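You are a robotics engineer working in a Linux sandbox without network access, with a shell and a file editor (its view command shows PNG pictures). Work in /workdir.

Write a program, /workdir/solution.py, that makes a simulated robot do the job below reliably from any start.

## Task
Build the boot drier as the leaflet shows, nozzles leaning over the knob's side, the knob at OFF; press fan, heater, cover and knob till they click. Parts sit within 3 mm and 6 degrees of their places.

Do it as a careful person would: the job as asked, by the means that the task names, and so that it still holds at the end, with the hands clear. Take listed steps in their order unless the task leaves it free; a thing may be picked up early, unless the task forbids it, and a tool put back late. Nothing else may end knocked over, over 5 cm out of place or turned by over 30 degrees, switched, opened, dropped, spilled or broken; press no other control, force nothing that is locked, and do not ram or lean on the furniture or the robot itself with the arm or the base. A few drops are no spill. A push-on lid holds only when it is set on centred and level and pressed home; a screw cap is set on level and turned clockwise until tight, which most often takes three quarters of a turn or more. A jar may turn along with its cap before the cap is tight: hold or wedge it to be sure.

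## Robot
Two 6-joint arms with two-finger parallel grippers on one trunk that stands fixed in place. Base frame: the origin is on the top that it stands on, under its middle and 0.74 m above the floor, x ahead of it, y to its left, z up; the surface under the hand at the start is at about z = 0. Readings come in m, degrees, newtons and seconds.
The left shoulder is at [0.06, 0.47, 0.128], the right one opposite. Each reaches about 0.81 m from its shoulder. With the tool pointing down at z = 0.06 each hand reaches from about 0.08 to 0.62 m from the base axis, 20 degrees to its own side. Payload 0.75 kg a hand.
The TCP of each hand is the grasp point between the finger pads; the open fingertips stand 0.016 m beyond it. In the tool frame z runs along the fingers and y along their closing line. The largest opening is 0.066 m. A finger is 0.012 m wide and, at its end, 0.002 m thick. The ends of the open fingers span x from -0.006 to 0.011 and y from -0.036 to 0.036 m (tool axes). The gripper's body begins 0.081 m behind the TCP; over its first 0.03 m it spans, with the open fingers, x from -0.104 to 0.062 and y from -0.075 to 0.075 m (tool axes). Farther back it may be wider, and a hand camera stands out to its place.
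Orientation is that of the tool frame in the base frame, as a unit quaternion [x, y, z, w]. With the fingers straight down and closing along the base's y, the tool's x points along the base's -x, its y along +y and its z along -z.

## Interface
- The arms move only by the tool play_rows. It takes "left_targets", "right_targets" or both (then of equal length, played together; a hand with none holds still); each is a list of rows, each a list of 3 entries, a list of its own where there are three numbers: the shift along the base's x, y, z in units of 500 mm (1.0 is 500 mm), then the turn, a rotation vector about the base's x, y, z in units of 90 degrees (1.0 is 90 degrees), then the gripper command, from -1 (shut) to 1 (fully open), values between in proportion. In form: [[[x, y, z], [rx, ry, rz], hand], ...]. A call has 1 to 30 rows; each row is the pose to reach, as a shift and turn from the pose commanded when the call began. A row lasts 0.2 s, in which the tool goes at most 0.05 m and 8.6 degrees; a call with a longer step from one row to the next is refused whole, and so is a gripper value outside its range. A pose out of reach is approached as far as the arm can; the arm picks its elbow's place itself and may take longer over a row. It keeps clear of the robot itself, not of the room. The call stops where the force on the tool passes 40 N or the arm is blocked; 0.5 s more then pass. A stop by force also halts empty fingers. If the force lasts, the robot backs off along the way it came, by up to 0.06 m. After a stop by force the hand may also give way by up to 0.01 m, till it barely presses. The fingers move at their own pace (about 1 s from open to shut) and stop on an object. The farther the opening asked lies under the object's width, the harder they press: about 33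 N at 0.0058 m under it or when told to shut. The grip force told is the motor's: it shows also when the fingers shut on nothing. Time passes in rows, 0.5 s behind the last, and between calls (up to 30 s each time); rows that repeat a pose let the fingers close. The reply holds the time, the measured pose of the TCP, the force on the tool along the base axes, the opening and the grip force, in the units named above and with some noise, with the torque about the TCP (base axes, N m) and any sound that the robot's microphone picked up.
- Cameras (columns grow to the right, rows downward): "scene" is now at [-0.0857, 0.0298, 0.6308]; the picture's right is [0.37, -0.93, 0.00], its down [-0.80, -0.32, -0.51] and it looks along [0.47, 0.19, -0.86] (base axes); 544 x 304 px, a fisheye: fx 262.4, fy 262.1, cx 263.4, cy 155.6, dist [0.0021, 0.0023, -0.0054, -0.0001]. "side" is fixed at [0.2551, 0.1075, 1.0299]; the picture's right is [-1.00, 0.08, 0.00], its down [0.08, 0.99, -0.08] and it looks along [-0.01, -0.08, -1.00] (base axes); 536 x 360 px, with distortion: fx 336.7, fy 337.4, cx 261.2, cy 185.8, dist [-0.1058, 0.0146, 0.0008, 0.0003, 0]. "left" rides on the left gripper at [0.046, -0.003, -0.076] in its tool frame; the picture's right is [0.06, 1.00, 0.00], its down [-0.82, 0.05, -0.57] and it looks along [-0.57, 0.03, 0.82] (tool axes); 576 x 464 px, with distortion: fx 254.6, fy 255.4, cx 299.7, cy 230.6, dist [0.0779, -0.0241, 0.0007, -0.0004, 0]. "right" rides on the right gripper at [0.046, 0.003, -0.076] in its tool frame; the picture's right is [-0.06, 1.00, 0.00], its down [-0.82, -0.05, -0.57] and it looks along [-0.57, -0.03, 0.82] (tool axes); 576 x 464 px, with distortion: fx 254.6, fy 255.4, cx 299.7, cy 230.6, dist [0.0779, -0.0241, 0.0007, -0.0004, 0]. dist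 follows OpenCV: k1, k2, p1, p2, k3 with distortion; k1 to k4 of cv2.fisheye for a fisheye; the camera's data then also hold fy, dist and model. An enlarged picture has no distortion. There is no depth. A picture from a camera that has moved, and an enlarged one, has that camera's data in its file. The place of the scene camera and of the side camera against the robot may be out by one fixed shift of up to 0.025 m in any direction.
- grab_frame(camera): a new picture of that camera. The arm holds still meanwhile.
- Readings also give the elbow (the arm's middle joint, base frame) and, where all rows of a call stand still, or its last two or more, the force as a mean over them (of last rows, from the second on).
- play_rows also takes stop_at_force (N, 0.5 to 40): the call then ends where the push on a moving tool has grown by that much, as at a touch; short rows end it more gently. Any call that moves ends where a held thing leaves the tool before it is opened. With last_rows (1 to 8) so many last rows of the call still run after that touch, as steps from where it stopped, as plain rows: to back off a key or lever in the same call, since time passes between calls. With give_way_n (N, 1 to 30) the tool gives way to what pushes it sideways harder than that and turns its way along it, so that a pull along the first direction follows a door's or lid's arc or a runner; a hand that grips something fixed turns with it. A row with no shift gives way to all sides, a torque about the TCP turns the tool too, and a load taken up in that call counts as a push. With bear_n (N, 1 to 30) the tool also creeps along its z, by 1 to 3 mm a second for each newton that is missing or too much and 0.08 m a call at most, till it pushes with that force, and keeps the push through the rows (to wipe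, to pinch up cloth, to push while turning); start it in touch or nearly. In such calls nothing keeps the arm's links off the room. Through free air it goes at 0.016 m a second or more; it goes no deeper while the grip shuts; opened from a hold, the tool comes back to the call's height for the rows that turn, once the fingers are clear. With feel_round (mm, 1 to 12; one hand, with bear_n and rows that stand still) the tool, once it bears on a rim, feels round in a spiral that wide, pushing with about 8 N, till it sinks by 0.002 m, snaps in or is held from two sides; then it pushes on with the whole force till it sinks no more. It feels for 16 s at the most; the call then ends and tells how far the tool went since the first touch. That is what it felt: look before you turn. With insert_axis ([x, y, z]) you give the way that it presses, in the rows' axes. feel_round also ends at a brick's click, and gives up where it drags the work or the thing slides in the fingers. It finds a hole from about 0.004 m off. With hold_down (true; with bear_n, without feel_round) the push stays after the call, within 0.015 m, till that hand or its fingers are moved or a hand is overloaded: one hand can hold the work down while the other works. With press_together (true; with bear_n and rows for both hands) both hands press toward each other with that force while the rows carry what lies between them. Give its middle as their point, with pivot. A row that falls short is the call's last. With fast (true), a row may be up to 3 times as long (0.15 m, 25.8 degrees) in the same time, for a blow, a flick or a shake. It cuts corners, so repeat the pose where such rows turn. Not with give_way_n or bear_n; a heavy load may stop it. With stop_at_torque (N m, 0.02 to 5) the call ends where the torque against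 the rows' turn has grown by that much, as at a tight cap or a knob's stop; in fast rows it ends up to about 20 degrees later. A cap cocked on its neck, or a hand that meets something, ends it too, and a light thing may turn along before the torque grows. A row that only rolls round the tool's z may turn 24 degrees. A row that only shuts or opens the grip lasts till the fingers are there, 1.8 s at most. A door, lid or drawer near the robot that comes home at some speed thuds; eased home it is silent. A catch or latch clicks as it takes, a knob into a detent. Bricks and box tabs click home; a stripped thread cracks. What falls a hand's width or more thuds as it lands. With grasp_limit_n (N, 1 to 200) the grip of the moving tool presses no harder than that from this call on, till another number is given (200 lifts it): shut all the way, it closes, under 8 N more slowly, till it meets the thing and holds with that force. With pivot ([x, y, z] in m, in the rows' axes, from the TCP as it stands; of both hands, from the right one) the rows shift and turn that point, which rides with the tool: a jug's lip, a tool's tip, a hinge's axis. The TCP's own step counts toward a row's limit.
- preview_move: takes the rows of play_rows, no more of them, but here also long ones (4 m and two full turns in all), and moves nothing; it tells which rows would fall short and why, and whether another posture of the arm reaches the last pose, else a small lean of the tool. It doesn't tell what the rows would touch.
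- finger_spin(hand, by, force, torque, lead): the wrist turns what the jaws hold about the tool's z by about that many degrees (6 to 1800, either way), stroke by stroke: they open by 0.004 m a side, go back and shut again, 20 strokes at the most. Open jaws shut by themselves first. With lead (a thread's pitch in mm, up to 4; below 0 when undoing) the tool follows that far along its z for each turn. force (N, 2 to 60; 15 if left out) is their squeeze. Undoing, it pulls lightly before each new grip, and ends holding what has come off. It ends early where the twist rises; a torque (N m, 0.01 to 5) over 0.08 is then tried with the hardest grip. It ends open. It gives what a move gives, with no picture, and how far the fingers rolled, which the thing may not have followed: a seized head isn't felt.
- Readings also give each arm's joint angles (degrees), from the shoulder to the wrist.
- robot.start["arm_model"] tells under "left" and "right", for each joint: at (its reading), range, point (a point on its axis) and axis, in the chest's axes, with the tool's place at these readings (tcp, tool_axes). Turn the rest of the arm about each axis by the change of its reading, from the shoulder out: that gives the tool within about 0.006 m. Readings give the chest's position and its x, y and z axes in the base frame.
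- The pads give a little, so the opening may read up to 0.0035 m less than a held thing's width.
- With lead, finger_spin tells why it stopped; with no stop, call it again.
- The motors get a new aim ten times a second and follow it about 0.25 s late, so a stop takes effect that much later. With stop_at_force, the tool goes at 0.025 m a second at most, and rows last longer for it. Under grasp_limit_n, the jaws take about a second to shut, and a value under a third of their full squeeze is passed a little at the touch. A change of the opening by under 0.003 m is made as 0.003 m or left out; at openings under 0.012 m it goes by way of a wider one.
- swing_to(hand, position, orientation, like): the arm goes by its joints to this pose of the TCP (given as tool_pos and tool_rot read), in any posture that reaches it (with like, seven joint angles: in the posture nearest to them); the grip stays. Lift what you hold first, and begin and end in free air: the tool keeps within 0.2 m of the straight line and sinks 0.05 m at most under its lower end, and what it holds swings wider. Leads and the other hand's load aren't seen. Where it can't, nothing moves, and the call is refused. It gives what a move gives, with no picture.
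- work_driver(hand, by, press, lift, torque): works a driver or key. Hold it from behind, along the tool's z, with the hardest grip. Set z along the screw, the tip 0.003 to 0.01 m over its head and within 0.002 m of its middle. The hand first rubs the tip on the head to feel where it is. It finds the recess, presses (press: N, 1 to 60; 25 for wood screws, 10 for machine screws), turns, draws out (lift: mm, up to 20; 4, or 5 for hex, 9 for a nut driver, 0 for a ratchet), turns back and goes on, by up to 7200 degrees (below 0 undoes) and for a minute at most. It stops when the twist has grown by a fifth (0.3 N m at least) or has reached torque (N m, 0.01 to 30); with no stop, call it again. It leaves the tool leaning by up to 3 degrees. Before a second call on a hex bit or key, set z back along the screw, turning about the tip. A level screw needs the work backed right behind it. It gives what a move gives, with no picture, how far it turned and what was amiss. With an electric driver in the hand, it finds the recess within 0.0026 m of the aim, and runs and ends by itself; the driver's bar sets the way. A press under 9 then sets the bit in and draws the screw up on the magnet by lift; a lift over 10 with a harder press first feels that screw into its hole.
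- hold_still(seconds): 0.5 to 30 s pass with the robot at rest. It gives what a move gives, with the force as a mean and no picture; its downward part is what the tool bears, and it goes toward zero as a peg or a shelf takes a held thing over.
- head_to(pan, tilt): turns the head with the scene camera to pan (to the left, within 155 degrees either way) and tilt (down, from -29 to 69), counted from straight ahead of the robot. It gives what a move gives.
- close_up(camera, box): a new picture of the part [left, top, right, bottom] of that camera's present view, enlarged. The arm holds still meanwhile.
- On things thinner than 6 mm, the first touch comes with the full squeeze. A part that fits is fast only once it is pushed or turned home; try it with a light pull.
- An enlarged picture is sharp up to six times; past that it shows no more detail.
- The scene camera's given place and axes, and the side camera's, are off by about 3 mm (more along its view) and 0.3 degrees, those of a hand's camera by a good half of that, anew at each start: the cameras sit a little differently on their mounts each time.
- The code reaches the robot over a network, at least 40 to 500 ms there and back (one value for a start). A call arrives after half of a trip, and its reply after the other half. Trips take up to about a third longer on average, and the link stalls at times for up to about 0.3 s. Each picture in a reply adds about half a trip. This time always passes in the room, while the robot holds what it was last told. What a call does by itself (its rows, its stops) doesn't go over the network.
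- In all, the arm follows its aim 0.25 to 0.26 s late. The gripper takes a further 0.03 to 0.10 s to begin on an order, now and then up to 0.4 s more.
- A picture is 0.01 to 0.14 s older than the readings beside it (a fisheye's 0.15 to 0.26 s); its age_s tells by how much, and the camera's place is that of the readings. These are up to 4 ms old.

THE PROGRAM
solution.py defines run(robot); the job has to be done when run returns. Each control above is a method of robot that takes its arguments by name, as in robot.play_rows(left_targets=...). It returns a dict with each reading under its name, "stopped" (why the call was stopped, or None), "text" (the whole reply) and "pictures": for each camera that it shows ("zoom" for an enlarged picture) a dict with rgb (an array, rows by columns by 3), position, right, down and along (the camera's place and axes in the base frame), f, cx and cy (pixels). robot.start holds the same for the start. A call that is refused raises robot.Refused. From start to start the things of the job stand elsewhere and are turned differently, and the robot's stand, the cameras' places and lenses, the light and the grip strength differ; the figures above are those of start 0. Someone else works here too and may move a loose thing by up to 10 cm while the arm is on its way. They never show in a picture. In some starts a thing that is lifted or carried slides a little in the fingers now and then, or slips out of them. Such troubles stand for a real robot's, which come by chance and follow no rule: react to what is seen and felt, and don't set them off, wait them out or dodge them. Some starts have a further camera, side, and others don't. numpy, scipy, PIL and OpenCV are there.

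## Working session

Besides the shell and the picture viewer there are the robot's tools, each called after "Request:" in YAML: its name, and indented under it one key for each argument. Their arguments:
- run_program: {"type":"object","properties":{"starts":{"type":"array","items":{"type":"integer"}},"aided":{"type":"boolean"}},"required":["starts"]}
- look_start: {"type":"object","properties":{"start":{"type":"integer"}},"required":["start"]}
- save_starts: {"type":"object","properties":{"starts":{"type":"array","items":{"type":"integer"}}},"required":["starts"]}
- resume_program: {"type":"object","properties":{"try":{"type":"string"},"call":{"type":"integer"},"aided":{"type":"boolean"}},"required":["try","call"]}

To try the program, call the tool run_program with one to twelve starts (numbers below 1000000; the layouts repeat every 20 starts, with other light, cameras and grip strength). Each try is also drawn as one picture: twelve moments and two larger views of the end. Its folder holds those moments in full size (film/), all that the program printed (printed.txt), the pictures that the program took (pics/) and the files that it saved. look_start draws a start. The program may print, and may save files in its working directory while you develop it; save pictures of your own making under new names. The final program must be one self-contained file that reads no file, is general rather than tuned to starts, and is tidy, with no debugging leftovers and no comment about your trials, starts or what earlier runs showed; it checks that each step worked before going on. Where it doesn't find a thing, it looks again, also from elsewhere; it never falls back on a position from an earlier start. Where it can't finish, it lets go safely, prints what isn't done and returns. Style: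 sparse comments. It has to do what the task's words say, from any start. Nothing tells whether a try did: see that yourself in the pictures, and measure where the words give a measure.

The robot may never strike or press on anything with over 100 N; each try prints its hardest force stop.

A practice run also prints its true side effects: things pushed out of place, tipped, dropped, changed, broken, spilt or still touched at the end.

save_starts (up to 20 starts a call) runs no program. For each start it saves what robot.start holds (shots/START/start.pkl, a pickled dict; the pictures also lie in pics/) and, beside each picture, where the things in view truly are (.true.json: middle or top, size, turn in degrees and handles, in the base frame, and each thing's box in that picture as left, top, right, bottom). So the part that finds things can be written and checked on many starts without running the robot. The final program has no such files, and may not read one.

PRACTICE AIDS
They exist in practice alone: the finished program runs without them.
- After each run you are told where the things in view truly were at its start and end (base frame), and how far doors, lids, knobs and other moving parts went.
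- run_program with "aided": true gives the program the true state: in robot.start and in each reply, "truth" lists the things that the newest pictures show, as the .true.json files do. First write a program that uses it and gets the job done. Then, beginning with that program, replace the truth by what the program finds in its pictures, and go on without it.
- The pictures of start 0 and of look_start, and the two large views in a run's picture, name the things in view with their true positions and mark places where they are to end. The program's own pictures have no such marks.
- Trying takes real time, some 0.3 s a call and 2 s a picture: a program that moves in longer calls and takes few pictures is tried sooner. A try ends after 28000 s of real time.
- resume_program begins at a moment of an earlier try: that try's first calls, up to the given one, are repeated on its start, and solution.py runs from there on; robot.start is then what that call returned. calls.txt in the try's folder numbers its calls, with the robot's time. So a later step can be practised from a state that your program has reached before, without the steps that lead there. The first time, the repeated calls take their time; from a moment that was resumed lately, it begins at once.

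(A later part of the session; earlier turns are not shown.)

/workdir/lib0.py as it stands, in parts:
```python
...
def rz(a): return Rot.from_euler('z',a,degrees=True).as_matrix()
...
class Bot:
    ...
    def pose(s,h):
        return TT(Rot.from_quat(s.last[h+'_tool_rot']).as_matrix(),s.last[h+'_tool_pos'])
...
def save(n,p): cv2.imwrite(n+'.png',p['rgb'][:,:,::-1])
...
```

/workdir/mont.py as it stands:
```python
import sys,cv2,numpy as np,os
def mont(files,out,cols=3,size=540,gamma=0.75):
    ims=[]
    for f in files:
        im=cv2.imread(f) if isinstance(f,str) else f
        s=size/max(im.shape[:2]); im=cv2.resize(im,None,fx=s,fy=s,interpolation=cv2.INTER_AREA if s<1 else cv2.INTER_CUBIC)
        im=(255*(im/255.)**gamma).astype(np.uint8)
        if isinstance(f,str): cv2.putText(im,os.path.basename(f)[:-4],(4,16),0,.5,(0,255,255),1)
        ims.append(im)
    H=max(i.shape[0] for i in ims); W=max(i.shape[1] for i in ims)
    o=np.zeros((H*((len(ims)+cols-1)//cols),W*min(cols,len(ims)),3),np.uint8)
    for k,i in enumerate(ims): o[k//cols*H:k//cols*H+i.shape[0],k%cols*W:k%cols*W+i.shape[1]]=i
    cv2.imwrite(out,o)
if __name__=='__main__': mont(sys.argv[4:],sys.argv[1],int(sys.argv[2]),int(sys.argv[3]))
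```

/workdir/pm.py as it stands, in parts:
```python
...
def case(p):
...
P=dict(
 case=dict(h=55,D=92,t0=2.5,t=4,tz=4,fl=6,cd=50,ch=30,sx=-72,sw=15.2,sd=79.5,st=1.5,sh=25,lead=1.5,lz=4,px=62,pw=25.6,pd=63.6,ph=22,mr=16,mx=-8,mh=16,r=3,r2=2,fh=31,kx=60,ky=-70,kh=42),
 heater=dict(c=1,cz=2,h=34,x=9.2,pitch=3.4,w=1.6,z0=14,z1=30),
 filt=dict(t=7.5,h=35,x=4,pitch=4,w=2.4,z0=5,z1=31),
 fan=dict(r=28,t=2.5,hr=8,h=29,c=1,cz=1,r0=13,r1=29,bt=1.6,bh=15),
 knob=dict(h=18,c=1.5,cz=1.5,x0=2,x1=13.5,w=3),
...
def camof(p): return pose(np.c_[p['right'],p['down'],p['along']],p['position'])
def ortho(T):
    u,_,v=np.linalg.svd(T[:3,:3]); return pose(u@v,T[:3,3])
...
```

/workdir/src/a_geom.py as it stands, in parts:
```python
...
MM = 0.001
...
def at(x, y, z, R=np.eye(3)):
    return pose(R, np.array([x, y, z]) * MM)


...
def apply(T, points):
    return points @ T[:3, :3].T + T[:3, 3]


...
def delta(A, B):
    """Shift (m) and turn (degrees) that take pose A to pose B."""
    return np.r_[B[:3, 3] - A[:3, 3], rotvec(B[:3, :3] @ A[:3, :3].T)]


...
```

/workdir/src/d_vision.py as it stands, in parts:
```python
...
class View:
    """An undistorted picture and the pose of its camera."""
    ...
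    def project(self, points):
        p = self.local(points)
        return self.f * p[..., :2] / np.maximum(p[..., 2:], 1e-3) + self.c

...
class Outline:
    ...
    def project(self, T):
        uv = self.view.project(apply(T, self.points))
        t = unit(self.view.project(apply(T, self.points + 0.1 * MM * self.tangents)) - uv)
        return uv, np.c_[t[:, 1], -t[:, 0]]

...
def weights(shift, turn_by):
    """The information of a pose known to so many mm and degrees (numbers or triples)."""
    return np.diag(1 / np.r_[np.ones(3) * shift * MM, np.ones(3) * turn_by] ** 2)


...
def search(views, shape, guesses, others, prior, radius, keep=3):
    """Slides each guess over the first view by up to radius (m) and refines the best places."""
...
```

Request:
run_program:
  starts: [20,21,22,27,29,30,31,32,33,34]
  aided: true

```text
start 20: the program ran to its end; ended at 13 s after 17 calls; force stops 0; side effects: none; picture: runs/007_start20/film.png
truly, at the start (base frame, m): drier case middle [0.269, 0.042, 0.034], turned 23.0 degrees; air filter middle [0.41, 0.19, 0.024], turned -90.0 degrees; air tube middle [0.446, -0.273, 0.061], turned 100.0 degrees; toe nozzle middle [0.455, 0.272, 0.04], turned 17.0 degrees; air tube middle [0.374, -0.266, 0.061], turned -155.0 degrees; toe nozzle middle [0.234, -0.273, 0.04], turned -96.0 degrees; fan wheel middle [0.231, 0.214, 0.021], turned 120.0 degrees; heater block middle [0.378, 0.248, 0.015], turned -178.0 degrees; drier cover middle [0.34, -0.165, 0.022], turned 0.0 degrees; timer knob middle [0.305, 0.273, 0.015], turned -54.0 degrees; drier kit board middle [0.34, 0.025, 0.008], turned -90.0 degrees; drier leaflet middle [0.613, 0.127, 0.133], turned -94.0 degrees
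truly, at the end (base frame, m): drier case middle [0.269, 0.042, 0.034], turned 23.0 degrees; air filter middle [0.41, 0.19, 0.024], turned -90.0 degrees; air tube middle [0.446, -0.273, 0.061], turned 100.0 degrees; toe nozzle middle [0.455, 0.272, 0.04], turned 17.0 degrees; air tube middle [0.374, -0.266, 0.061], turned -155.0 degrees; toe nozzle middle [0.234, -0.273, 0.04], turned -96.0 degrees; fan wheel middle [0.231, 0.214, 0.021], turned 120.0 degrees; heater block middle [0.378, 0.248, 0.015], turned -178.0 degrees; drier cover middle [0.34, -0.165, 0.022], turned 0.0 degrees; timer knob middle [0.305, 0.273, 0.015], turned -54.0 degrees
1798813349 1798813368

start 21: the program ran to its end; ended at 11 s after 17 calls; force stops 0; side effects: none; picture: runs/007_start21/film.png
truly, at the start (base frame, m): drier case middle [0.32, 0.025, 0.034], turned -90.0 degrees; air filter middle [0.41, 0.19, 0.024], turned -90.0 degrees; air tube middle [0.447, -0.257, 0.061], turned 94.0 degrees; toe nozzle middle [0.371, 0.307, 0.04], turned 78.0 degrees; air tube middle [0.208, -0.04, 0.061], turned -78.0 degrees; toe nozzle middle [0.296, -0.273, 0.04], turned 74.0 degrees; fan wheel middle [0.318, 0.195, 0.021], turned 149.0 degrees; heater block middle [0.269, 0.298, 0.015], turned -180.0 degrees; drier cover middle [0.34, -0.165, 0.022], turned 0.0 degrees; timer knob middle [0.195, 0.311, 0.013], turned -142.0 degrees; drier kit board middle [0.34, 0.025, 0.008], turned -90.0 degrees; drier leaflet middle [0.603, 0.022, 0.133], turned -92.0 degrees
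truly, at the end (base frame, m): drier case middle [0.32, 0.025, 0.034], turned -90.0 degrees; air filter middle [0.41, 0.19, 0.024], turned -90.0 degrees; air tube middle [0.447, -0.257, 0.061], turned 94.0 degrees; toe nozzle middle [0.371, 0.307, 0.04], turned 78.0 degrees; air tube middle [0.208, -0.04, 0.061], turned -78.0 degrees; toe nozzle middle [0.296, -0.273, 0.04], turned 74.0 degrees; fan wheel middle [0.318, 0.195, 0.021], turned 149.0 degrees; heater block middle [0.269, 0.298, 0.015], turned -180.0 degrees; drier cover middle [0.34, -0.165, 0.022], turned 0.0 degrees; timer knob middle [0.195, 0.311, 0.013], turned -142.0 degrees
1798813362 1798813379

start 22: the program ran to its end; ended at 20 s after 17 calls; force stops 0; side effects: none; picture: runs/007_start22/film.png
truly, at the start (base frame, m): drier case middle [0.287, 0.061, 0.034], turned 171.0 degrees; air filter middle [0.41, 0.19, 0.024], turned -90.0 degrees; air tube middle [0.438, -0.265, 0.061], turned -80.0 degrees; toe nozzle middle [0.428, 0.335, 0.04], turned -108.0 degrees; air tube middle [0.341, -0.256, 0.061], turned -46.0 degrees; toe nozzle middle [0.194, -0.275, 0.039], turned 167.0 degrees; fan wheel middle [0.255, 0.212, 0.021], turned 28.0 degrees; heater block middle [0.423, 0.253, 0.015], turned 175.0 degrees; drier cover middle [0.34, -0.165, 0.022], turned 0.0 degrees; timer knob middle [0.23, 0.332, 0.015], turned 45.0 degrees; drier kit board middle [0.34, 0.025, 0.008], turned -90.0 degrees; drier leaflet middle [0.6, 0.069, 0.133], turned -92.0 degrees
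truly, at the end (base frame, m): drier case middle [0.287, 0.061, 0.034], turned 171.0 degrees; air filter middle [0.41, 0.19, 0.024], turned -90.0 degrees; air tube middle [0.438, -0.265, 0.061], turned -80.0 degrees; toe nozzle middle [0.428, 0.335, 0.04], turned -108.0 degrees; air tube middle [0.341, -0.256, 0.061], turned -46.0 degrees; toe nozzle middle [0.194, -0.275, 0.039], turned 167.0 degrees; fan wheel middle [0.255, 0.212, 0.021], turned 28.0 degrees; heater block middle [0.423, 0.253, 0.015], turned 175.0 degrees; drier cover middle [0.34, -0.165, 0.022], turned 0.0 degrees; timer knob middle [0.23, 0.332, 0.015], turned 45.0 degrees
1798813334 1798813354

start 27: the program ran to its end; ended at 10 s after 17 calls; force stops 0; side effects: none; picture: runs/007_start27/film.png
truly, at the start (base frame, m): drier case middle [0.269, 0.081, 0.032], turned -170.0 degrees; air filter middle [0.41, 0.19, 0.024], turned -90.0 degrees; air tube middle [0.357, -0.256, 0.061], turned 117.0 degrees; toe nozzle middle [0.366, 0.32, 0.04], turned 25.0 degrees; air tube middle [0.137, -0.157, 0.018], turned -10.0 degrees; toe nozzle middle [0.26, -0.28, 0.04], turned -90.0 degrees; fan wheel middle [0.285, 0.22, 0.021], turned -90.0 degrees; heater block middle [0.41, 0.25, 0.023], turned -90.0 degrees; drier cover middle [0.355, -0.105, 0.022], turned 175.0 degrees; timer knob middle [0.211, 0.22, 0.015], turned 79.0 degrees; drier kit board middle [0.34, 0.025, 0.008], turned -90.0 degrees; drier leaflet middle [0.617, -0.047, 0.133], turned -89.0 degrees
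truly, at the end (base frame, m): drier case middle [0.269, 0.081, 0.032], turned -170.0 degrees; air filter middle [0.41, 0.19, 0.024], turned -90.0 degrees; air tube middle [0.357, -0.256, 0.061], turned 117.0 degrees; toe nozzle middle [0.366, 0.32, 0.04], turned 25.0 degrees; air tube middle [0.137, -0.157, 0.018], turned -10.0 degrees; toe nozzle middle [0.26, -0.28, 0.04], turned -90.0 degrees; fan wheel middle [0.285, 0.22, 0.021], turned -90.0 degrees; heater block middle [0.41, 0.25, 0.023], turned -90.0 degrees; drier cover middle [0.355, -0.105, 0.022], turned 175.0 degrees; timer knob middle [0.211, 0.22, 0.015], turned 79.0 degrees
1798813332 1798813347

start 29: the program ran to its end; ended at 11 s after 17 calls; force stops 0; side effects: none; picture: runs/007_start29/film.png
truly, at the start (base frame, m): drier case middle [0.32, 0.025, 0.034], turned -90.0 degrees; air filter middle [0.41, 0.19, 0.024], turned -90.0 degrees; air tube middle [0.387, -0.274, 0.061], turned -109.0 degrees; toe nozzle middle [0.44, 0.31, 0.04], turned -63.0 degrees; air tube middle [0.324, -0.278, 0.061], turned -55.0 degrees; toe nozzle middle [0.194, -0.283, 0.038], turned 9.0 degrees; fan wheel middle [0.334, 0.262, 0.021], turned 172.0 degrees; heater block middle [0.198, 0.131, 0.014], turned -180.0 degrees; drier cover middle [0.34, -0.165, 0.022], turned 0.0 degrees; timer knob middle [0.304, 0.328, 0.015], turned 0.0 degrees; drier kit board middle [0.34, 0.025, 0.008], turned -90.0 degrees; drier leaflet middle [0.595, 0.113, 0.133], turned -90.0 degrees
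truly, at the end (base frame, m): drier case middle [0.32, 0.025, 0.034], turned -90.0 degrees; air filter middle [0.41, 0.19, 0.024], turned -90.0 degrees; air tube middle [0.387, -0.274, 0.061], turned -109.0 degrees; toe nozzle middle [0.44, 0.31, 0.04], turned -63.0 degrees; air tube middle [0.324, -0.278, 0.061], turned -55.0 degrees; toe nozzle middle [0.194, -0.283, 0.038], turned 9.0 degrees; fan wheel middle [0.334, 0.262, 0.021], turned 172.0 degrees; heater block middle [0.198, 0.131, 0.014], turned -180.0 degrees; drier cover middle [0.34, -0.165, 0.022], turned 0.0 degrees; timer knob middle [0.304, 0.328, 0.015], turned 0.0 degrees
1798813333 1798813349

start 30: the program ran to its end; ended at 13 s after 17 calls; force stops 0; side effects: none; picture: runs/007_start30/film.png
truly, at the start (base frame, m): drier case middle [0.32, 0.025, 0.034], turned -90.0 degrees; air filter middle [0.41, 0.19, 0.024], turned -90.0 degrees; air tube middle [0.254, -0.285, 0.061], turned 5.0 degrees; toe nozzle middle [0.338, 0.326, 0.04], turned 27.0 degrees; air tube middle [0.132, -0.203, 0.014], turned -69.0 degrees; toe nozzle middle [0.164, -0.016, 0.018], turned -60.0 degrees; fan wheel middle [0.314, 0.249, 0.021], turned -179.0 degrees; heater block middle [0.41, 0.25, 0.023], turned -90.0 degrees; drier cover middle [0.34, -0.165, 0.022], turned 0.0 degrees; timer knob middle [0.223, 0.286, 0.015], turned 27.0 degrees; drier kit board middle [0.34, 0.025, 0.008], turned -90.0 degrees; drier leaflet middle [0.618, 0.048, 0.133], turned -90.0 degrees
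truly, at the end (base frame, m): drier case middle [0.32, 0.025, 0.034], turned -90.0 degrees; air filter middle [0.41, 0.19, 0.024], turned -90.0 degrees; air tube middle [0.254, -0.285, 0.061], turned 5.0 degrees; toe nozzle middle [0.338, 0.326, 0.04], turned 27.0 degrees; air tube middle [0.132, -0.203, 0.014], turned -69.0 degrees; toe nozzle middle [0.164, -0.016, 0.018], turned -60.0 degrees; fan wheel middle [0.314, 0.249, 0.021], turned -179.0 degrees; heater block middle [0.41, 0.25, 0.023], turned -90.0 degrees; drier cover middle [0.34, -0.165, 0.022], turned 0.0 degrees; timer knob middle [0.223, 0.286, 0.015], turned 27.0 degrees
1798813360 1798813378

start 31: the program ran to its end; ended at 10 s after 17 calls; force stops 0; side effects: none; picture: runs/007_start31/film.png
truly, at the start (base frame, m): drier case middle [0.22, 0.038, 0.034], turned -59.0 degrees; air filter middle [0.41, 0.19, 0.024], turned -90.0 degrees; air tube middle [0.43, -0.28, 0.061], turned -90.0 degrees; toe nozzle middle [0.394, 0.317, 0.04], turned -123.0 degrees; air tube middle [0.365, -0.242, 0.061], turned 11.0 degrees; toe nozzle middle [0.26, -0.28, 0.04], turned -90.0 degrees; fan wheel middle [0.201, 0.245, 0.02], turned -38.0 degrees; heater block middle [0.395, 0.253, 0.015], turned -179.0 degrees; drier cover middle [0.34, -0.165, 0.022], turned 0.0 degrees; timer knob middle [0.294, 0.285, 0.015], turned 17.0 degrees; drier kit board middle [0.34, 0.025, 0.008], turned -90.0 degrees; drier leaflet middle [0.609, -0.058, 0.133], turned -92.0 degrees
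truly, at the end (base frame, m): drier case middle [0.22, 0.038, 0.034], turned -59.0 degrees; air filter middle [0.41, 0.19, 0.024], turned -90.0 degrees; air tube middle [0.43, -0.28, 0.061], turned -90.0 degrees; toe nozzle middle [0.394, 0.317, 0.04], turned -123.0 degrees; air tube middle [0.365, -0.242, 0.061], turned 11.0 degrees; toe nozzle middle [0.26, -0.28, 0.04], turned -90.0 degrees; fan wheel middle [0.201, 0.245, 0.02], turned -38.0 degrees; heater block middle [0.395, 0.253, 0.015], turned -179.0 degrees; drier cover middle [0.34, -0.165, 0.022], turned 0.0 degrees; timer knob middle [0.294, 0.285, 0.015], turned 17.0 degrees
1798813349 1798813364

start 32: the program ran to its end; ended at 13 s after 17 calls; force stops 0; side effects: none; picture: runs/007_start32/film.png
truly, at the start (base frame, m): drier case middle [0.311, 0.043, 0.034], turned 130.0 degrees; air filter middle [0.41, 0.19, 0.024], turned -90.0 degrees; air tube middle [0.383, -0.257, 0.061], turned 81.0 degrees; toe nozzle middle [0.379, 0.326, 0.04], turned -48.0 degrees; air tube middle [0.327, -0.272, 0.061], turned 33.0 degrees; toe nozzle middle [0.253, -0.255, 0.04], turned -172.0 degrees; fan wheel middle [0.243, 0.222, 0.021], turned 96.0 degrees; heater block middle [0.344, 0.246, 0.015], turned 178.0 degrees; drier cover middle [0.34, -0.165, 0.022], turned 0.0 degrees; timer knob middle [0.199, 0.287, 0.014], turned -135.0 degrees; drier kit board middle [0.34, 0.025, 0.008], turned -90.0 degrees; drier leaflet middle [0.612, -0.038, 0.133], turned -93.0 degrees
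truly, at the end (base frame, m): drier case middle [0.311, 0.043, 0.034], turned 130.0 degrees; air filter middle [0.41, 0.19, 0.024], turned -90.0 degrees; air tube middle [0.383, -0.257, 0.061], turned 81.0 degrees; toe nozzle middle [0.379, 0.326, 0.04], turned -48.0 degrees; air tube middle [0.327, -0.272, 0.061], turned 33.0 degrees; toe nozzle middle [0.253, -0.255, 0.04], turned -172.0 degrees; fan wheel middle [0.243, 0.222, 0.021], turned 96.0 degrees; heater block middle [0.344, 0.246, 0.015], turned 178.0 degrees; drier cover middle [0.34, -0.165, 0.022], turned 0.0 degrees; timer knob middle [0.199, 0.287, 0.014], turned -135.0 degrees
1798813347 1798813365

start 33: the program ran to its end; ended at 11 s after 17 calls; force stops 0; side effects: none; picture: runs/007_start33/film.png
truly, at the start (base frame, m): drier case middle [0.27, -0.025, 0.034], turned -90.0 degrees; air filter middle [0.36, 0.14, 0.024], turned -90.0 degrees; air tube middle [0.348, -0.303, 0.061], turned -45.0 degrees; toe nozzle middle [0.341, 0.277, 0.04], turned 134.0 degrees; air tube middle [0.274, -0.3, 0.061], turned -10.0 degrees; toe nozzle middle [0.178, -0.314, 0.04], turned 85.0 degrees; fan wheel middle [0.167, 0.155, 0.021], turned -5.0 degrees; heater block middle [0.272, 0.125, 0.015], turned -173.0 degrees; drier cover middle [0.29, -0.215, 0.022], turned 0.0 degrees; timer knob middle [0.148, 0.272, 0.014], turned 126.0 degrees; drier kit board middle [0.29, -0.025, 0.008], turned -90.0 degrees; drier leaflet middle [0.541, -0.004, 0.133], turned -89.0 degrees
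truly, at the end (base frame, m): drier case middle [0.27, -0.025, 0.034], turned -90.0 degrees; air filter middle [0.36, 0.14, 0.024], turned -90.0 degrees; air tube middle [0.348, -0.303, 0.061], turned -45.0 degrees; toe nozzle middle [0.341, 0.277, 0.04], turned 134.0 degrees; air tube middle [0.274, -0.3, 0.061], turned -10.0 degrees; toe nozzle middle [0.178, -0.314, 0.04], turned 85.0 degrees; fan wheel middle [0.167, 0.155, 0.021], turned -5.0 degrees; heater block middle [0.272, 0.125, 0.015], turned -173.0 degrees; drier cover middle [0.29, -0.215, 0.022], turned 0.0 degrees; timer knob middle [0.148, 0.272, 0.014], turned 126.0 degrees
1798813334 1798813350

start 34: the program ran to its end; ended at 14 s after 17 calls; force stops 0; side effects: none; picture: runs/007_start34/film.png
truly, at the start (base frame, m): drier case middle [0.271, -0.025, 0.034], turned -90.0 degrees; air filter middle [0.36, 0.14, 0.024], turned -90.0 degrees; air tube middle [0.395, -0.291, 0.061], turned 169.0 degrees; toe nozzle middle [0.341, 0.277, 0.04], turned 50.0 degrees; air tube middle [0.087, -0.078, 0.014], turned 78.0 degrees; toe nozzle middle [0.18, -0.3, 0.04], turned 87.0 degrees; fan wheel middle [0.189, 0.174, 0.021], turned -10.0 degrees; heater block middle [0.401, 0.208, 0.015], turned -24.0 degrees; drier cover middle [0.29, -0.215, 0.022], turned 0.0 degrees; timer knob middle [0.262, 0.12, 0.015], turned 160.0 degrees; drier kit board middle [0.29, -0.025, 0.008], turned -90.0 degrees; drier leaflet middle [0.559, -0.052, 0.133], turned -92.0 degrees
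truly, at the end (base frame, m): drier case middle [0.271, -0.025, 0.034], turned -90.0 degrees; air filter middle [0.36, 0.14, 0.024], turned -90.0 degrees; air tube middle [0.395, -0.291, 0.061], turned 169.0 degrees; toe nozzle middle [0.341, 0.277, 0.04], turned 50.0 degrees; air tube middle [0.087, -0.078, 0.014], turned 78.0 degrees; toe nozzle middle [0.18, -0.3, 0.04], turned 87.0 degrees; fan wheel middle [0.189, 0.174, 0.021], turned -10.0 degrees; heater block middle [0.401, 0.208, 0.015], turned -24.0 degrees; drier cover middle [0.29, -0.215, 0.022], turned 0.0 degrees; timer knob middle [0.262, 0.12, 0.015], turned 160.0 degrees
1798813348 1798813368
```

```bash
cd /workdir && python3 - <<'E'
import pickle,glob
from mont import mont
ims=[]
for d in sorted(glob.glob('runs/007_start*'))[:10]:
    if d[-2:] in('21','22','30','31','34','27'):
        L=pickle.load(open(d+'/log.pkl','rb'))
        ims+=[L[k]['pictures']['zoom']['rgb'][:,:,::-1] for k in(1,2)]
mont(ims,'v/a.png',4,480,1.0)
p=L[1]['pictures']['zoom']; print({k:v for k,v in p.items() if k!='rgb'},p['rgb'].shape); p=L[0]['pictures']['scene']; print({k:v for k,v in p.items() if k!='rgb'})
E
```

```text
{'position': array([-8.370e-02, -1.000e-04,  6.274e-01]), 'right': array([-0.0022, -1.    ,  0.    ]), 'down': array([-0.8819,  0.0019, -0.4715]), 'along': array([ 0.4715, -0.001 , -0.8819]), 'f': 599.5, 'cx': 507.9, 'cy': 270.6, 'age_s': 0.228} (544, 544, 3)
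{'position': array([-8.370e-02, -1.000e-04,  6.274e-01]), 'right': array([-0.0022, -1.    ,  0.    ]), 'down': array([-0.8819,  0.0019, -0.4715]), 'along': array([ 0.4715, -0.001 , -0.8819]), 'f': 262.4, 'cx': 263.4, 'cy': 155.6, 'fy': 262.1, 'dist': array([ 0.0021,  0.0023, -0.0054, -0.0001]), 'model': 'fisheye', 'age_s': 0.202}
```

View /workdir/v/a.png

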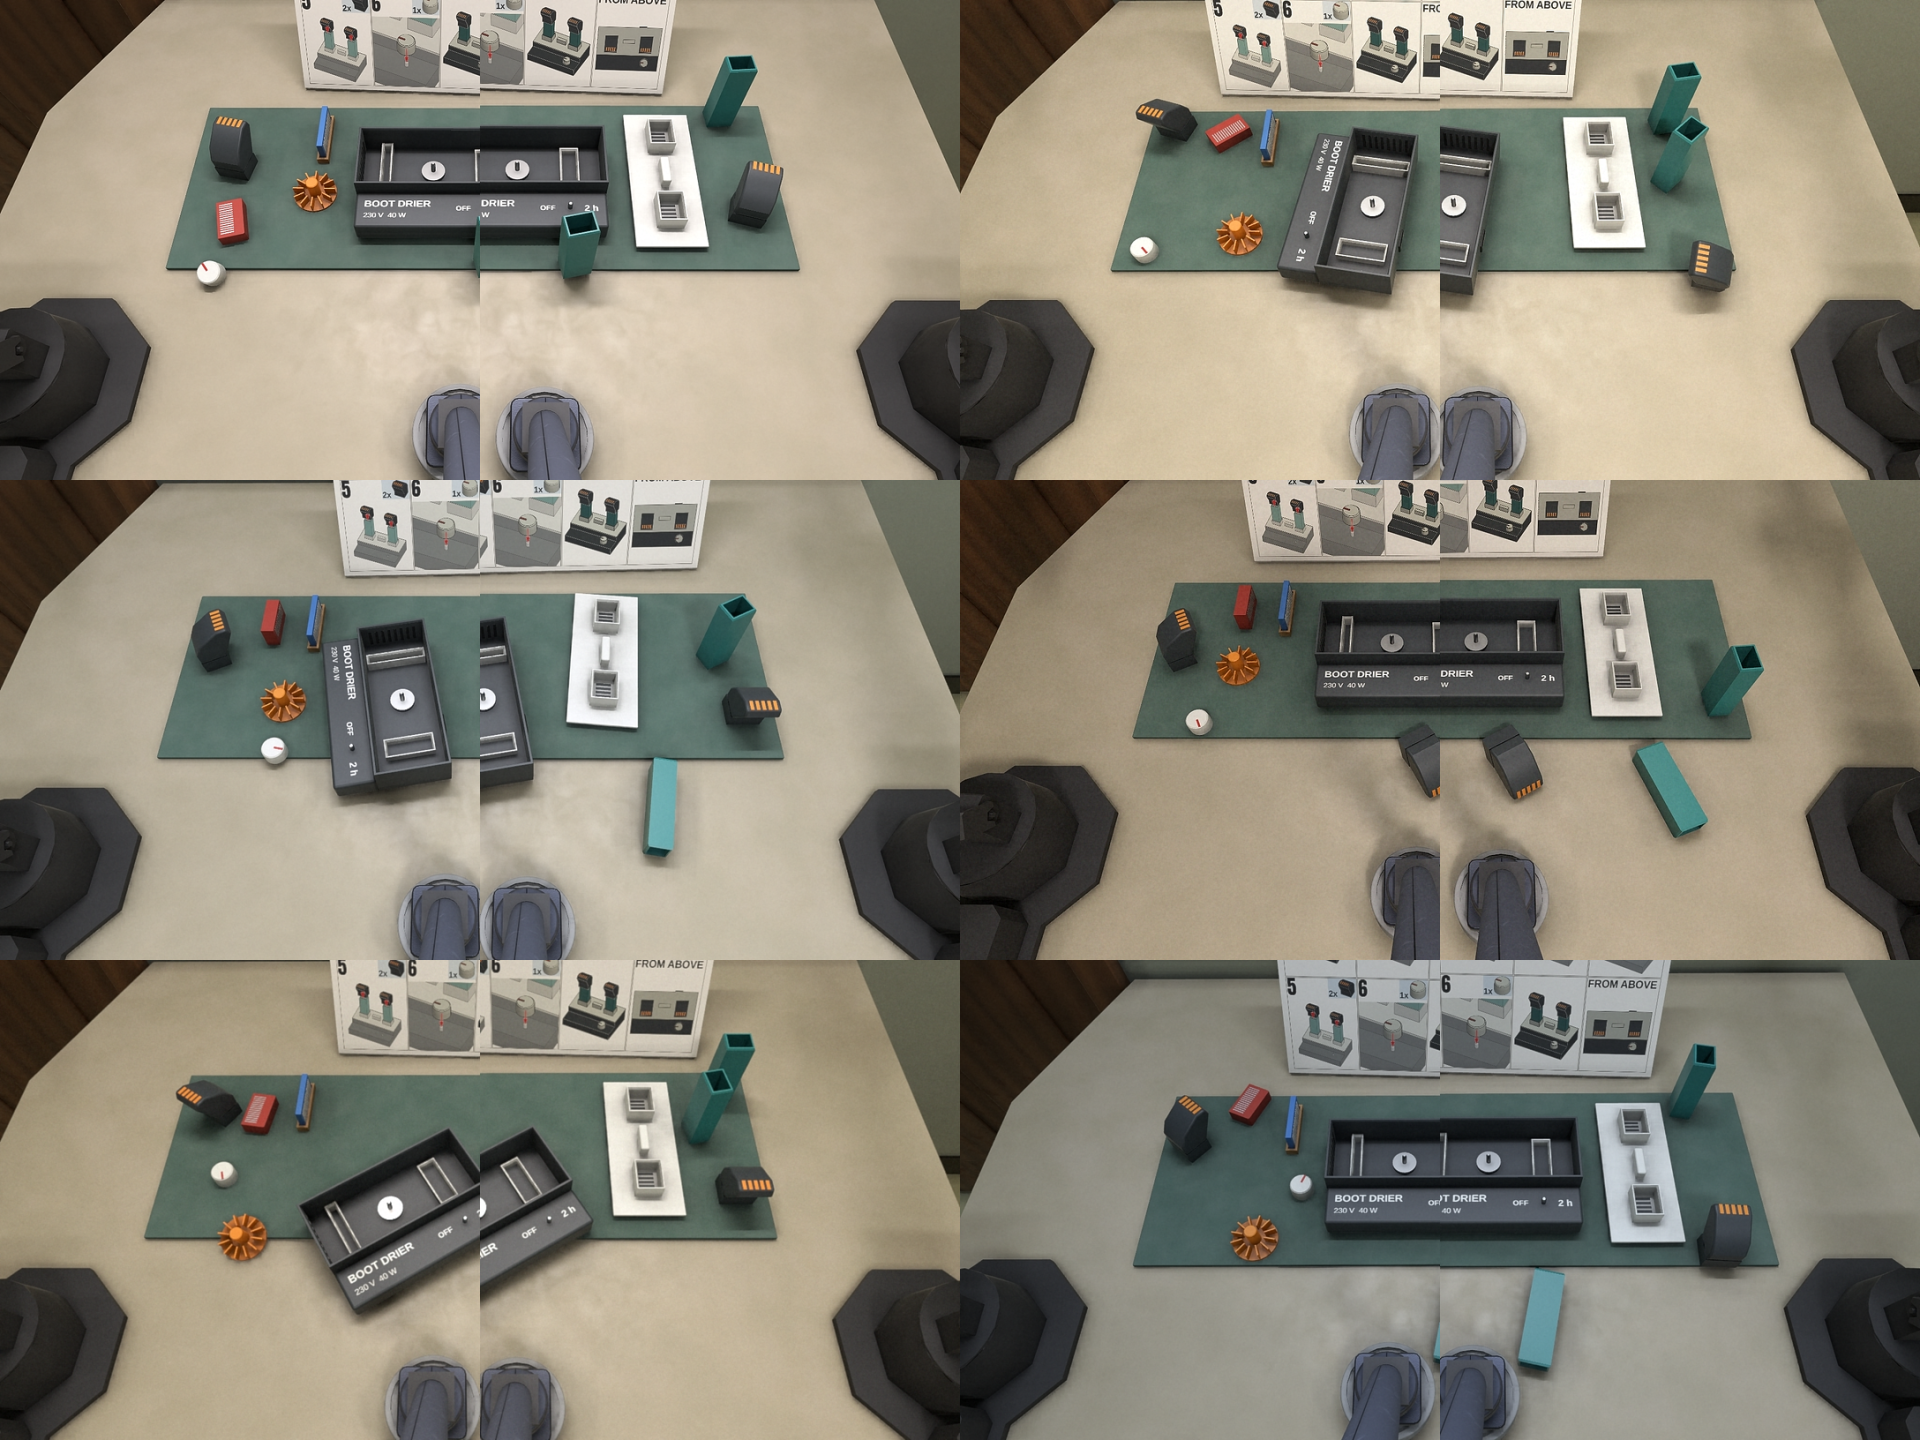

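```bash
cd /workdir && cat > t1.py <<'E'
exec(open('pm.py').read())
import glob
S=case(NS(**P['case']))
acc={}
for d in sorted(glob.glob('runs/007_start*')):
    L=pickle.load(open(d+'/log.pkl','rb')); tr={t['name']:t for t in L[0]['truth']}
    r=[r for r in L if r['tag']=='drier case'][0]; p=r['pictures']['zoom']; v=View(p,ortho(camof(p)))
    t=tr['drier case']; T=pose(rz(t['yaw']),t['centre'])@at(0,24.5,-27.5)
    f=search([v],S,[T],[],(T,weights(20,(3,3,3))),.03)
    print(d[-2:],round(f.score,2),np.round(delta(T,f.T)*[1e3,1e3,1e3,1,1,1],1),p['f'])
    for h in(26,27,28,29,30):
        X,Y=np.meshgrid(np.arange(-110,110,.125),np.arange(-45,-100,-.125))
        uv=v.project(apply(f.T,np.stack([X,Y,np.full_like(X,h)],-1)*MM))
        im=cv2.remap(p['rgb'].astype(np.float32).mean(2),uv.astype(np.float32),None,cv2.INTER_CUBIC)
        acc.setdefault(h,[]).append(im/np.median(im))
for h,a in acc.items():
    m=np.median(a,0); print(h,np.abs(np.array(a)-m)[:,40:330].mean())
m=np.median(acc[28],0); np.save('v/console.npy',m)
im=np.clip(m*60,0,255).astype(np.uint8); im=cv2.cvtColor(im,cv2.COLOR_GRAY2BGR)
for x in range(-110,110,10): cv2.line(im,((x+110)*8,0),((x+110)*8,12),(0,255,255)); cv2.putText(im,str(x),((x+110)*8-8,26),0,.4,(0,255,255))
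cv2.imwrite('v/a.png',im)
th=(1+np.percentile(m[60:200,100:800],90))/2
cs,_=cv2.findContours((m>th).astype(np.uint8),cv2.RETR_EXTERNAL,cv2.CHAIN_APPROX_NONE)
for c in sorted(cs,key=lambda c:c[:,0,0].min()):
    if cv2.contourArea(c)>300 and c[:,0,1].min()>20:
        a=cv2.approxPolyDP(c,3.5,True)[:,0]; print(np.round(np.c_[a[:,0]/8-110,-45-a[:,1]/8],1).tolist())
E
python3 t1.py
```

```text
20 0.49 [-17.7  11.6  -2.3  -0.2  -0.3  -0.4] 1242.4
21 0.53 [ -0.7 -13.1   6.3   0.2  -0.1  -0.1] 1232.7
22 0.54 [-0.2 12.5 -1.8 -0.3  0.3 -0.3] 1231.3
27 0.51 [-8.9  3.2 -2.7 -0.2 -1.  -0. ] 1227.1
29 0.51 [-22.8  -7.9   5.8   0.2  -0.4  -0.2] 1232.7
30 0.49 [ 21.1 -10.5  -4.4  -0.2  -0.2  -0.1] 1232.7
31 0.51 [-9.9 13.9  4.2  0.  -3.2  0.2] 1245.3
32 0.57 [-3.6  9.2  3.3 -0.3 -0.5 -0.4] 1232.7
33 0.53 [  5.2 -14.9  -7.2   0.3   0.   -0.1] 1248.1
34 0.52 [ 1.  21.3 -3.3 -0.2  0.   0. ] 1249.6
26 0.1830601
27 0.17717178
28 0.16999564
29 0.1625543
30 0.15457183
[[-95.9, -55.6], [-96.2, -64.8], [-90.4, -65.2], [-88.5, -64.4], [-87.5, -62.0], [-90.0, -59.1], [-88.9, -58.2], [-88.6, -57.0], [-91.1, -55.6]]
[[-87.9, -76.6], [-89.0, -77.1], [-87.6, -79.0], [-88.1, -79.9], [-89.6, -80.1], [-91.5, -79.1], [-89.4, -81.4], [-88.6, -81.4], [-86.8, -79.2]]
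[[-83.1, -55.5], [-85.9, -57.6], [-86.9, -61.2], [-85.1, -64.1], [-81.2, -65.8], [-80.0, -63.8], [-79.1, -64.4], [-77.0, -62.1], [-77.4, -58.2], [-79.6, -55.9]]
[[-77.2, -74.4], [-75.5, -80.2], [-74.0, -80.2], [-73.6, -78.4], [-74.5, -79.0]]
[[-72.1, -55.5], [-74.9, -57.4], [-76.2, -61.1], [-74.0, -64.4], [-70.4, -65.8], [-69.2, -63.9], [-67.6, -63.4], [-66.0, -61.0], [-66.6, -57.9], [-67.5, -56.8], [-69.4, -55.6]]
[[-62.0, -74.4], [-62.8, -75.4], [-61.9, -78.2], [-64.2, -78.6], [-64.5, -78.0], [-65.4, -78.9], [-63.0, -79.0], [-61.6, -80.6], [-60.8, -78.5], [-61.5, -77.6]]
[[-64.8, -55.6], [-65.1, -56.2], [-63.2, -56.4], [-62.2, -57.6], [-62.5, -64.2], [-60.9, -64.8], [-60.5, -56.8], [-57.8, -56.0]]
[[-51.6, -55.6], [-52.5, -64.1], [-48.0, -65.8], [-44.0, -62.2], [-43.6, -61.1], [-44.2, -58.0], [-47.4, -55.8]]
[[-51.2, -74.5], [-50.2, -79.5], [-49.4, -80.6], [-48.5, -80.0], [-48.4, -78.4], [-48.9, -78.8], [-49.8, -77.9], [-50.4, -75.2]]
[[-42.9, -74.4], [-44.4, -78.9], [-45.6, -77.9], [-46.2, -75.2], [-47.2, -74.5], [-47.5, -75.8], [-45.4, -80.5], [-44.1, -79.9]]
[[-41.6, -55.6], [-42.8, -61.0], [-42.5, -64.6], [-40.2, -65.0], [-40.5, -61.9], [-39.2, -61.1], [-37.6, -62.1], [-36.0, -64.9], [-34.2, -65.8], [-33.8, -64.5], [-35.8, -60.9], [-35.0, -60.4], [-34.2, -57.1], [-36.4, -55.8]]
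[[-31.5, -55.6], [-32.6, -64.2], [-30.6, -65.2], [-30.1, -65.0], [-30.5, -56.2]]
[[-28.0, -55.8], [-28.9, -61.0], [-28.6, -64.9], [-20.2, -65.5], [-21.0, -63.1], [-25.6, -63.2], [-26.6, -62.2], [-26.4, -60.8], [-21.6, -61.1], [-21.4, -60.5], [-21.9, -59.5], [-26.1, -59.1], [-26.8, -58.4], [-26.5, -56.6], [-21.6, -56.5], [-21.5, -55.8]]
[[-18.5, -55.6], [-19.6, -61.0], [-19.1, -64.9], [-17.8, -65.2], [-16.9, -64.6], [-17.4, -61.9], [-16.4, -61.1], [-15.0, -61.6], [-12.8, -64.8], [-11.0, -64.6], [-12.8, -61.1], [-11.1, -58.4], [-11.4, -56.9], [-13.4, -55.8]]
[[25.1, -63.9], [23.8, -65.0], [23.0, -68.5], [25.0, -70.6], [26.4, -69.9], [26.8, -70.8], [27.6, -70.8], [29.4, -69.2], [29.4, -65.4], [27.2, -63.8]]
[[35.1, -63.8], [31.2, -64.0], [31.0, -67.8], [30.2, -69.2], [31.2, -70.6], [32.1, -70.0], [32.5, -67.4], [35.0, -67.1], [32.6, -66.6], [32.1, -64.4]]
[[41.1, -63.8], [37.1, -64.1], [37.0, -67.4], [36.2, -68.5], [37.1, -70.2], [38.0, -69.9], [38.2, -67.5], [41.1, -67.1], [39.0, -67.0], [38.0, -65.9], [38.0, -64.4]]
[[84.0, -63.5], [82.0, -63.4], [80.5, -64.2], [80.8, -65.0], [81.9, -63.6], [82.8, -63.8], [83.8, -66.1], [79.8, -69.5], [79.2, -70.8], [79.9, -71.8], [85.1, -70.6], [81.9, -69.6], [82.1, -68.6], [85.0, -66.0], [85.2, -64.9]]
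[[90.9, -62.9], [90.0, -70.8], [91.4, -71.8], [92.0, -70.8], [91.9, -66.8], [92.8, -65.6], [91.9, -64.8], [91.6, -63.0]]
[[93.1, -65.5], [94.2, -67.0], [94.4, -70.8], [95.5, -71.4], [96.1, -70.8], [96.0, -66.5], [95.1, -65.4]]
```

View /workdir/v/a.png

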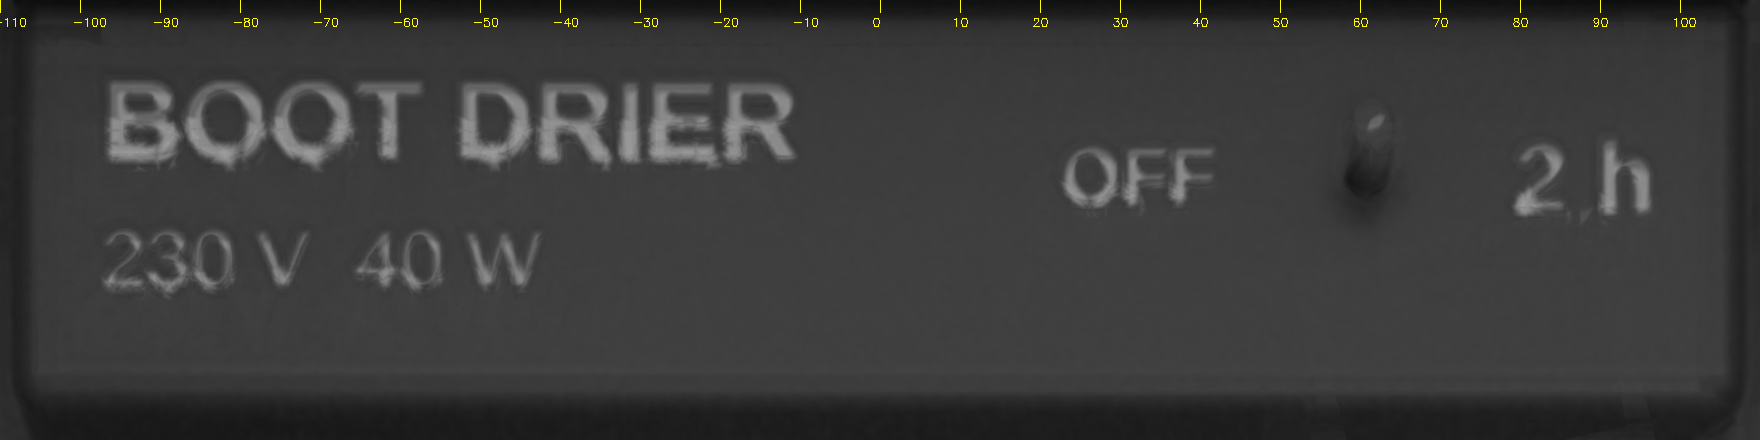

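```bash
cd /workdir && sed -i 's/for h in(26,27,28,29,30)/for h in(30,31,32,33,33.5,34,34.5,35,36)/; s/m=np.median(acc\[28\],0)/hb=min(acc,key=lambda h:np.abs(np.array(acc[h])-np.median(acc[h],0))[:,40:330].mean()); m=np.median(acc[hb],0)/; s/^    print(d\[-2:\].*$/    ims.append(draw(v,S,f.T))/; s/^acc={}/acc={};ims=[]/' t1.py && echo "mont([ims[0],ims[1],ims[7]],'v/b.png',3,660)" >> t1.py && python3 t1.py
```

```text
30 0.15457183
31 0.14637674
32 0.13672663
33 0.11826074
33.5 0.10417245
34 0.087816805
34.5 0.07798906
35 0.09213375
36 0.12776215
[[-94.4, -77.5], [-95.5, -78.4], [-95.5, -79.2], [-93.1, -78.2], [-92.2, -79.5], [-95.8, -84.0], [-91.6, -84.4], [-91.5, -83.6], [-93.6, -83.6], [-94.2, -83.0], [-91.4, -80.1], [-91.4, -78.6], [-92.5, -77.5]]
[[-95.0, -59.1], [-95.1, -68.2], [-90.0, -68.5], [-87.5, -67.5], [-86.9, -65.4], [-88.5, -63.5], [-87.5, -62.1], [-88.0, -59.9], [-90.5, -59.0]]
[[-88.4, -77.4], [-90.2, -78.9], [-89.8, -79.2], [-88.2, -78.2], [-87.0, -78.9], [-87.0, -79.8], [-88.8, -81.0], [-87.4, -81.4], [-86.8, -82.9], [-87.6, -83.6], [-89.6, -82.6], [-90.4, -83.1], [-89.4, -84.2], [-87.5, -84.5], [-85.6, -82.8], [-86.5, -81.0], [-85.9, -78.9], [-86.6, -77.8]]
[[-81.6, -58.9], [-84.9, -60.5], [-85.9, -64.4], [-84.4, -67.5], [-82.5, -68.5], [-80.2, -68.6], [-77.1, -66.9], [-76.2, -63.0], [-78.1, -59.6]]
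[[-82.8, -77.4], [-84.6, -78.9], [-84.9, -81.9], [-83.6, -84.2], [-82.1, -84.5], [-80.4, -83.1], [-80.1, -79.8], [-81.1, -77.8]]
[[-70.9, -77.6], [-71.8, -78.0], [-73.8, -82.5], [-75.9, -77.9], [-76.9, -77.9], [-74.2, -84.2], [-73.0, -83.9], [-70.6, -78.2]]
[[-71.6, -59.0], [-73.8, -60.1], [-74.9, -61.9], [-74.9, -65.6], [-72.8, -68.1], [-68.8, -68.5], [-66.1, -66.5], [-65.6, -62.2], [-67.9, -59.4]]
[[-64.5, -59.1], [-64.6, -60.5], [-61.8, -61.0], [-61.8, -68.0], [-60.1, -68.5], [-59.6, -67.9], [-59.8, -61.1], [-57.1, -60.6], [-56.6, -59.6], [-57.2, -59.0]]
[[-61.5, -77.6], [-64.8, -82.5], [-62.2, -82.9], [-60.9, -84.2], [-59.9, -82.5], [-60.6, -81.5], [-60.6, -78.0]]
[[-56.8, -77.4], [-58.8, -78.5], [-59.2, -81.5], [-58.6, -83.6], [-56.2, -84.5], [-54.6, -83.1], [-54.4, -79.5], [-55.2, -77.9]]
[[-51.8, -59.2], [-51.9, -68.4], [-47.1, -68.5], [-45.2, -67.8], [-43.5, -65.2], [-44.1, -60.9], [-47.0, -59.1]]
[[-51.1, -77.9], [-49.2, -84.1], [-47.9, -84.0], [-46.6, -80.1], [-45.1, -84.1], [-43.8, -84.0], [-42.2, -77.6], [-43.2, -78.4], [-44.4, -82.1], [-46.2, -77.6], [-47.2, -78.1], [-48.4, -82.0], [-49.0, -81.8], [-50.0, -78.0]]
[[-41.8, -59.1], [-42.0, -68.2], [-40.2, -68.5], [-40.0, -65.4], [-38.1, -64.9], [-35.6, -68.4], [-33.6, -68.5], [-35.5, -65.1], [-33.8, -62.6], [-34.2, -60.1], [-36.9, -59.0]]
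[[-31.4, -59.0], [-32.1, -59.9], [-32.1, -68.1], [-30.2, -68.5], [-30.0, -59.5]]
[[-28.2, -59.2], [-28.2, -68.4], [-20.8, -68.5], [-20.8, -67.0], [-25.8, -66.9], [-26.4, -65.6], [-26.0, -64.6], [-21.6, -64.5], [-21.1, -63.9], [-21.8, -62.9], [-25.9, -62.9], [-26.2, -61.0], [-21.2, -60.6], [-20.8, -59.5], [-21.4, -59.0]]
[[-19.0, -59.2], [-19.1, -68.2], [-17.4, -68.5], [-17.1, -65.4], [-15.2, -64.9], [-12.8, -68.4], [-10.6, -68.4], [-12.6, -65.0], [-10.9, -62.5], [-11.5, -60.0], [-14.2, -59.0]]
[[24.4, -67.2], [22.6, -69.1], [22.8, -72.4], [24.8, -74.0], [27.4, -73.9], [29.1, -72.1], [29.1, -69.0], [27.4, -67.2]]
[[35.1, -67.2], [30.4, -67.4], [30.6, -74.0], [31.8, -73.8], [32.1, -71.6], [35.1, -71.2], [34.8, -70.2], [32.2, -70.2], [31.8, -69.4], [32.5, -68.4], [35.0, -68.4]]
[[41.1, -67.4], [36.8, -67.1], [36.1, -67.6], [36.2, -73.9], [37.6, -73.8], [38.0, -71.6], [41.1, -71.2], [40.8, -70.4], [38.1, -70.2], [37.6, -69.5], [38.1, -68.4], [41.1, -68.2]]
[[79.8, -67.0], [78.8, -68.1], [78.9, -69.0], [81.8, -68.0], [82.5, -69.5], [79.0, -73.0], [78.5, -74.8], [84.2, -75.0], [84.2, -73.9], [81.0, -73.5], [84.0, -70.4], [84.1, -67.9], [82.1, -66.6]]
[[89.4, -66.2], [89.1, -74.8], [90.9, -74.8], [91.0, -70.9], [92.2, -69.9], [93.2, -71.0], [93.2, -74.8], [94.9, -75.0], [94.9, -69.6], [93.4, -68.5], [91.2, -69.0], [90.9, -66.5]]
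```

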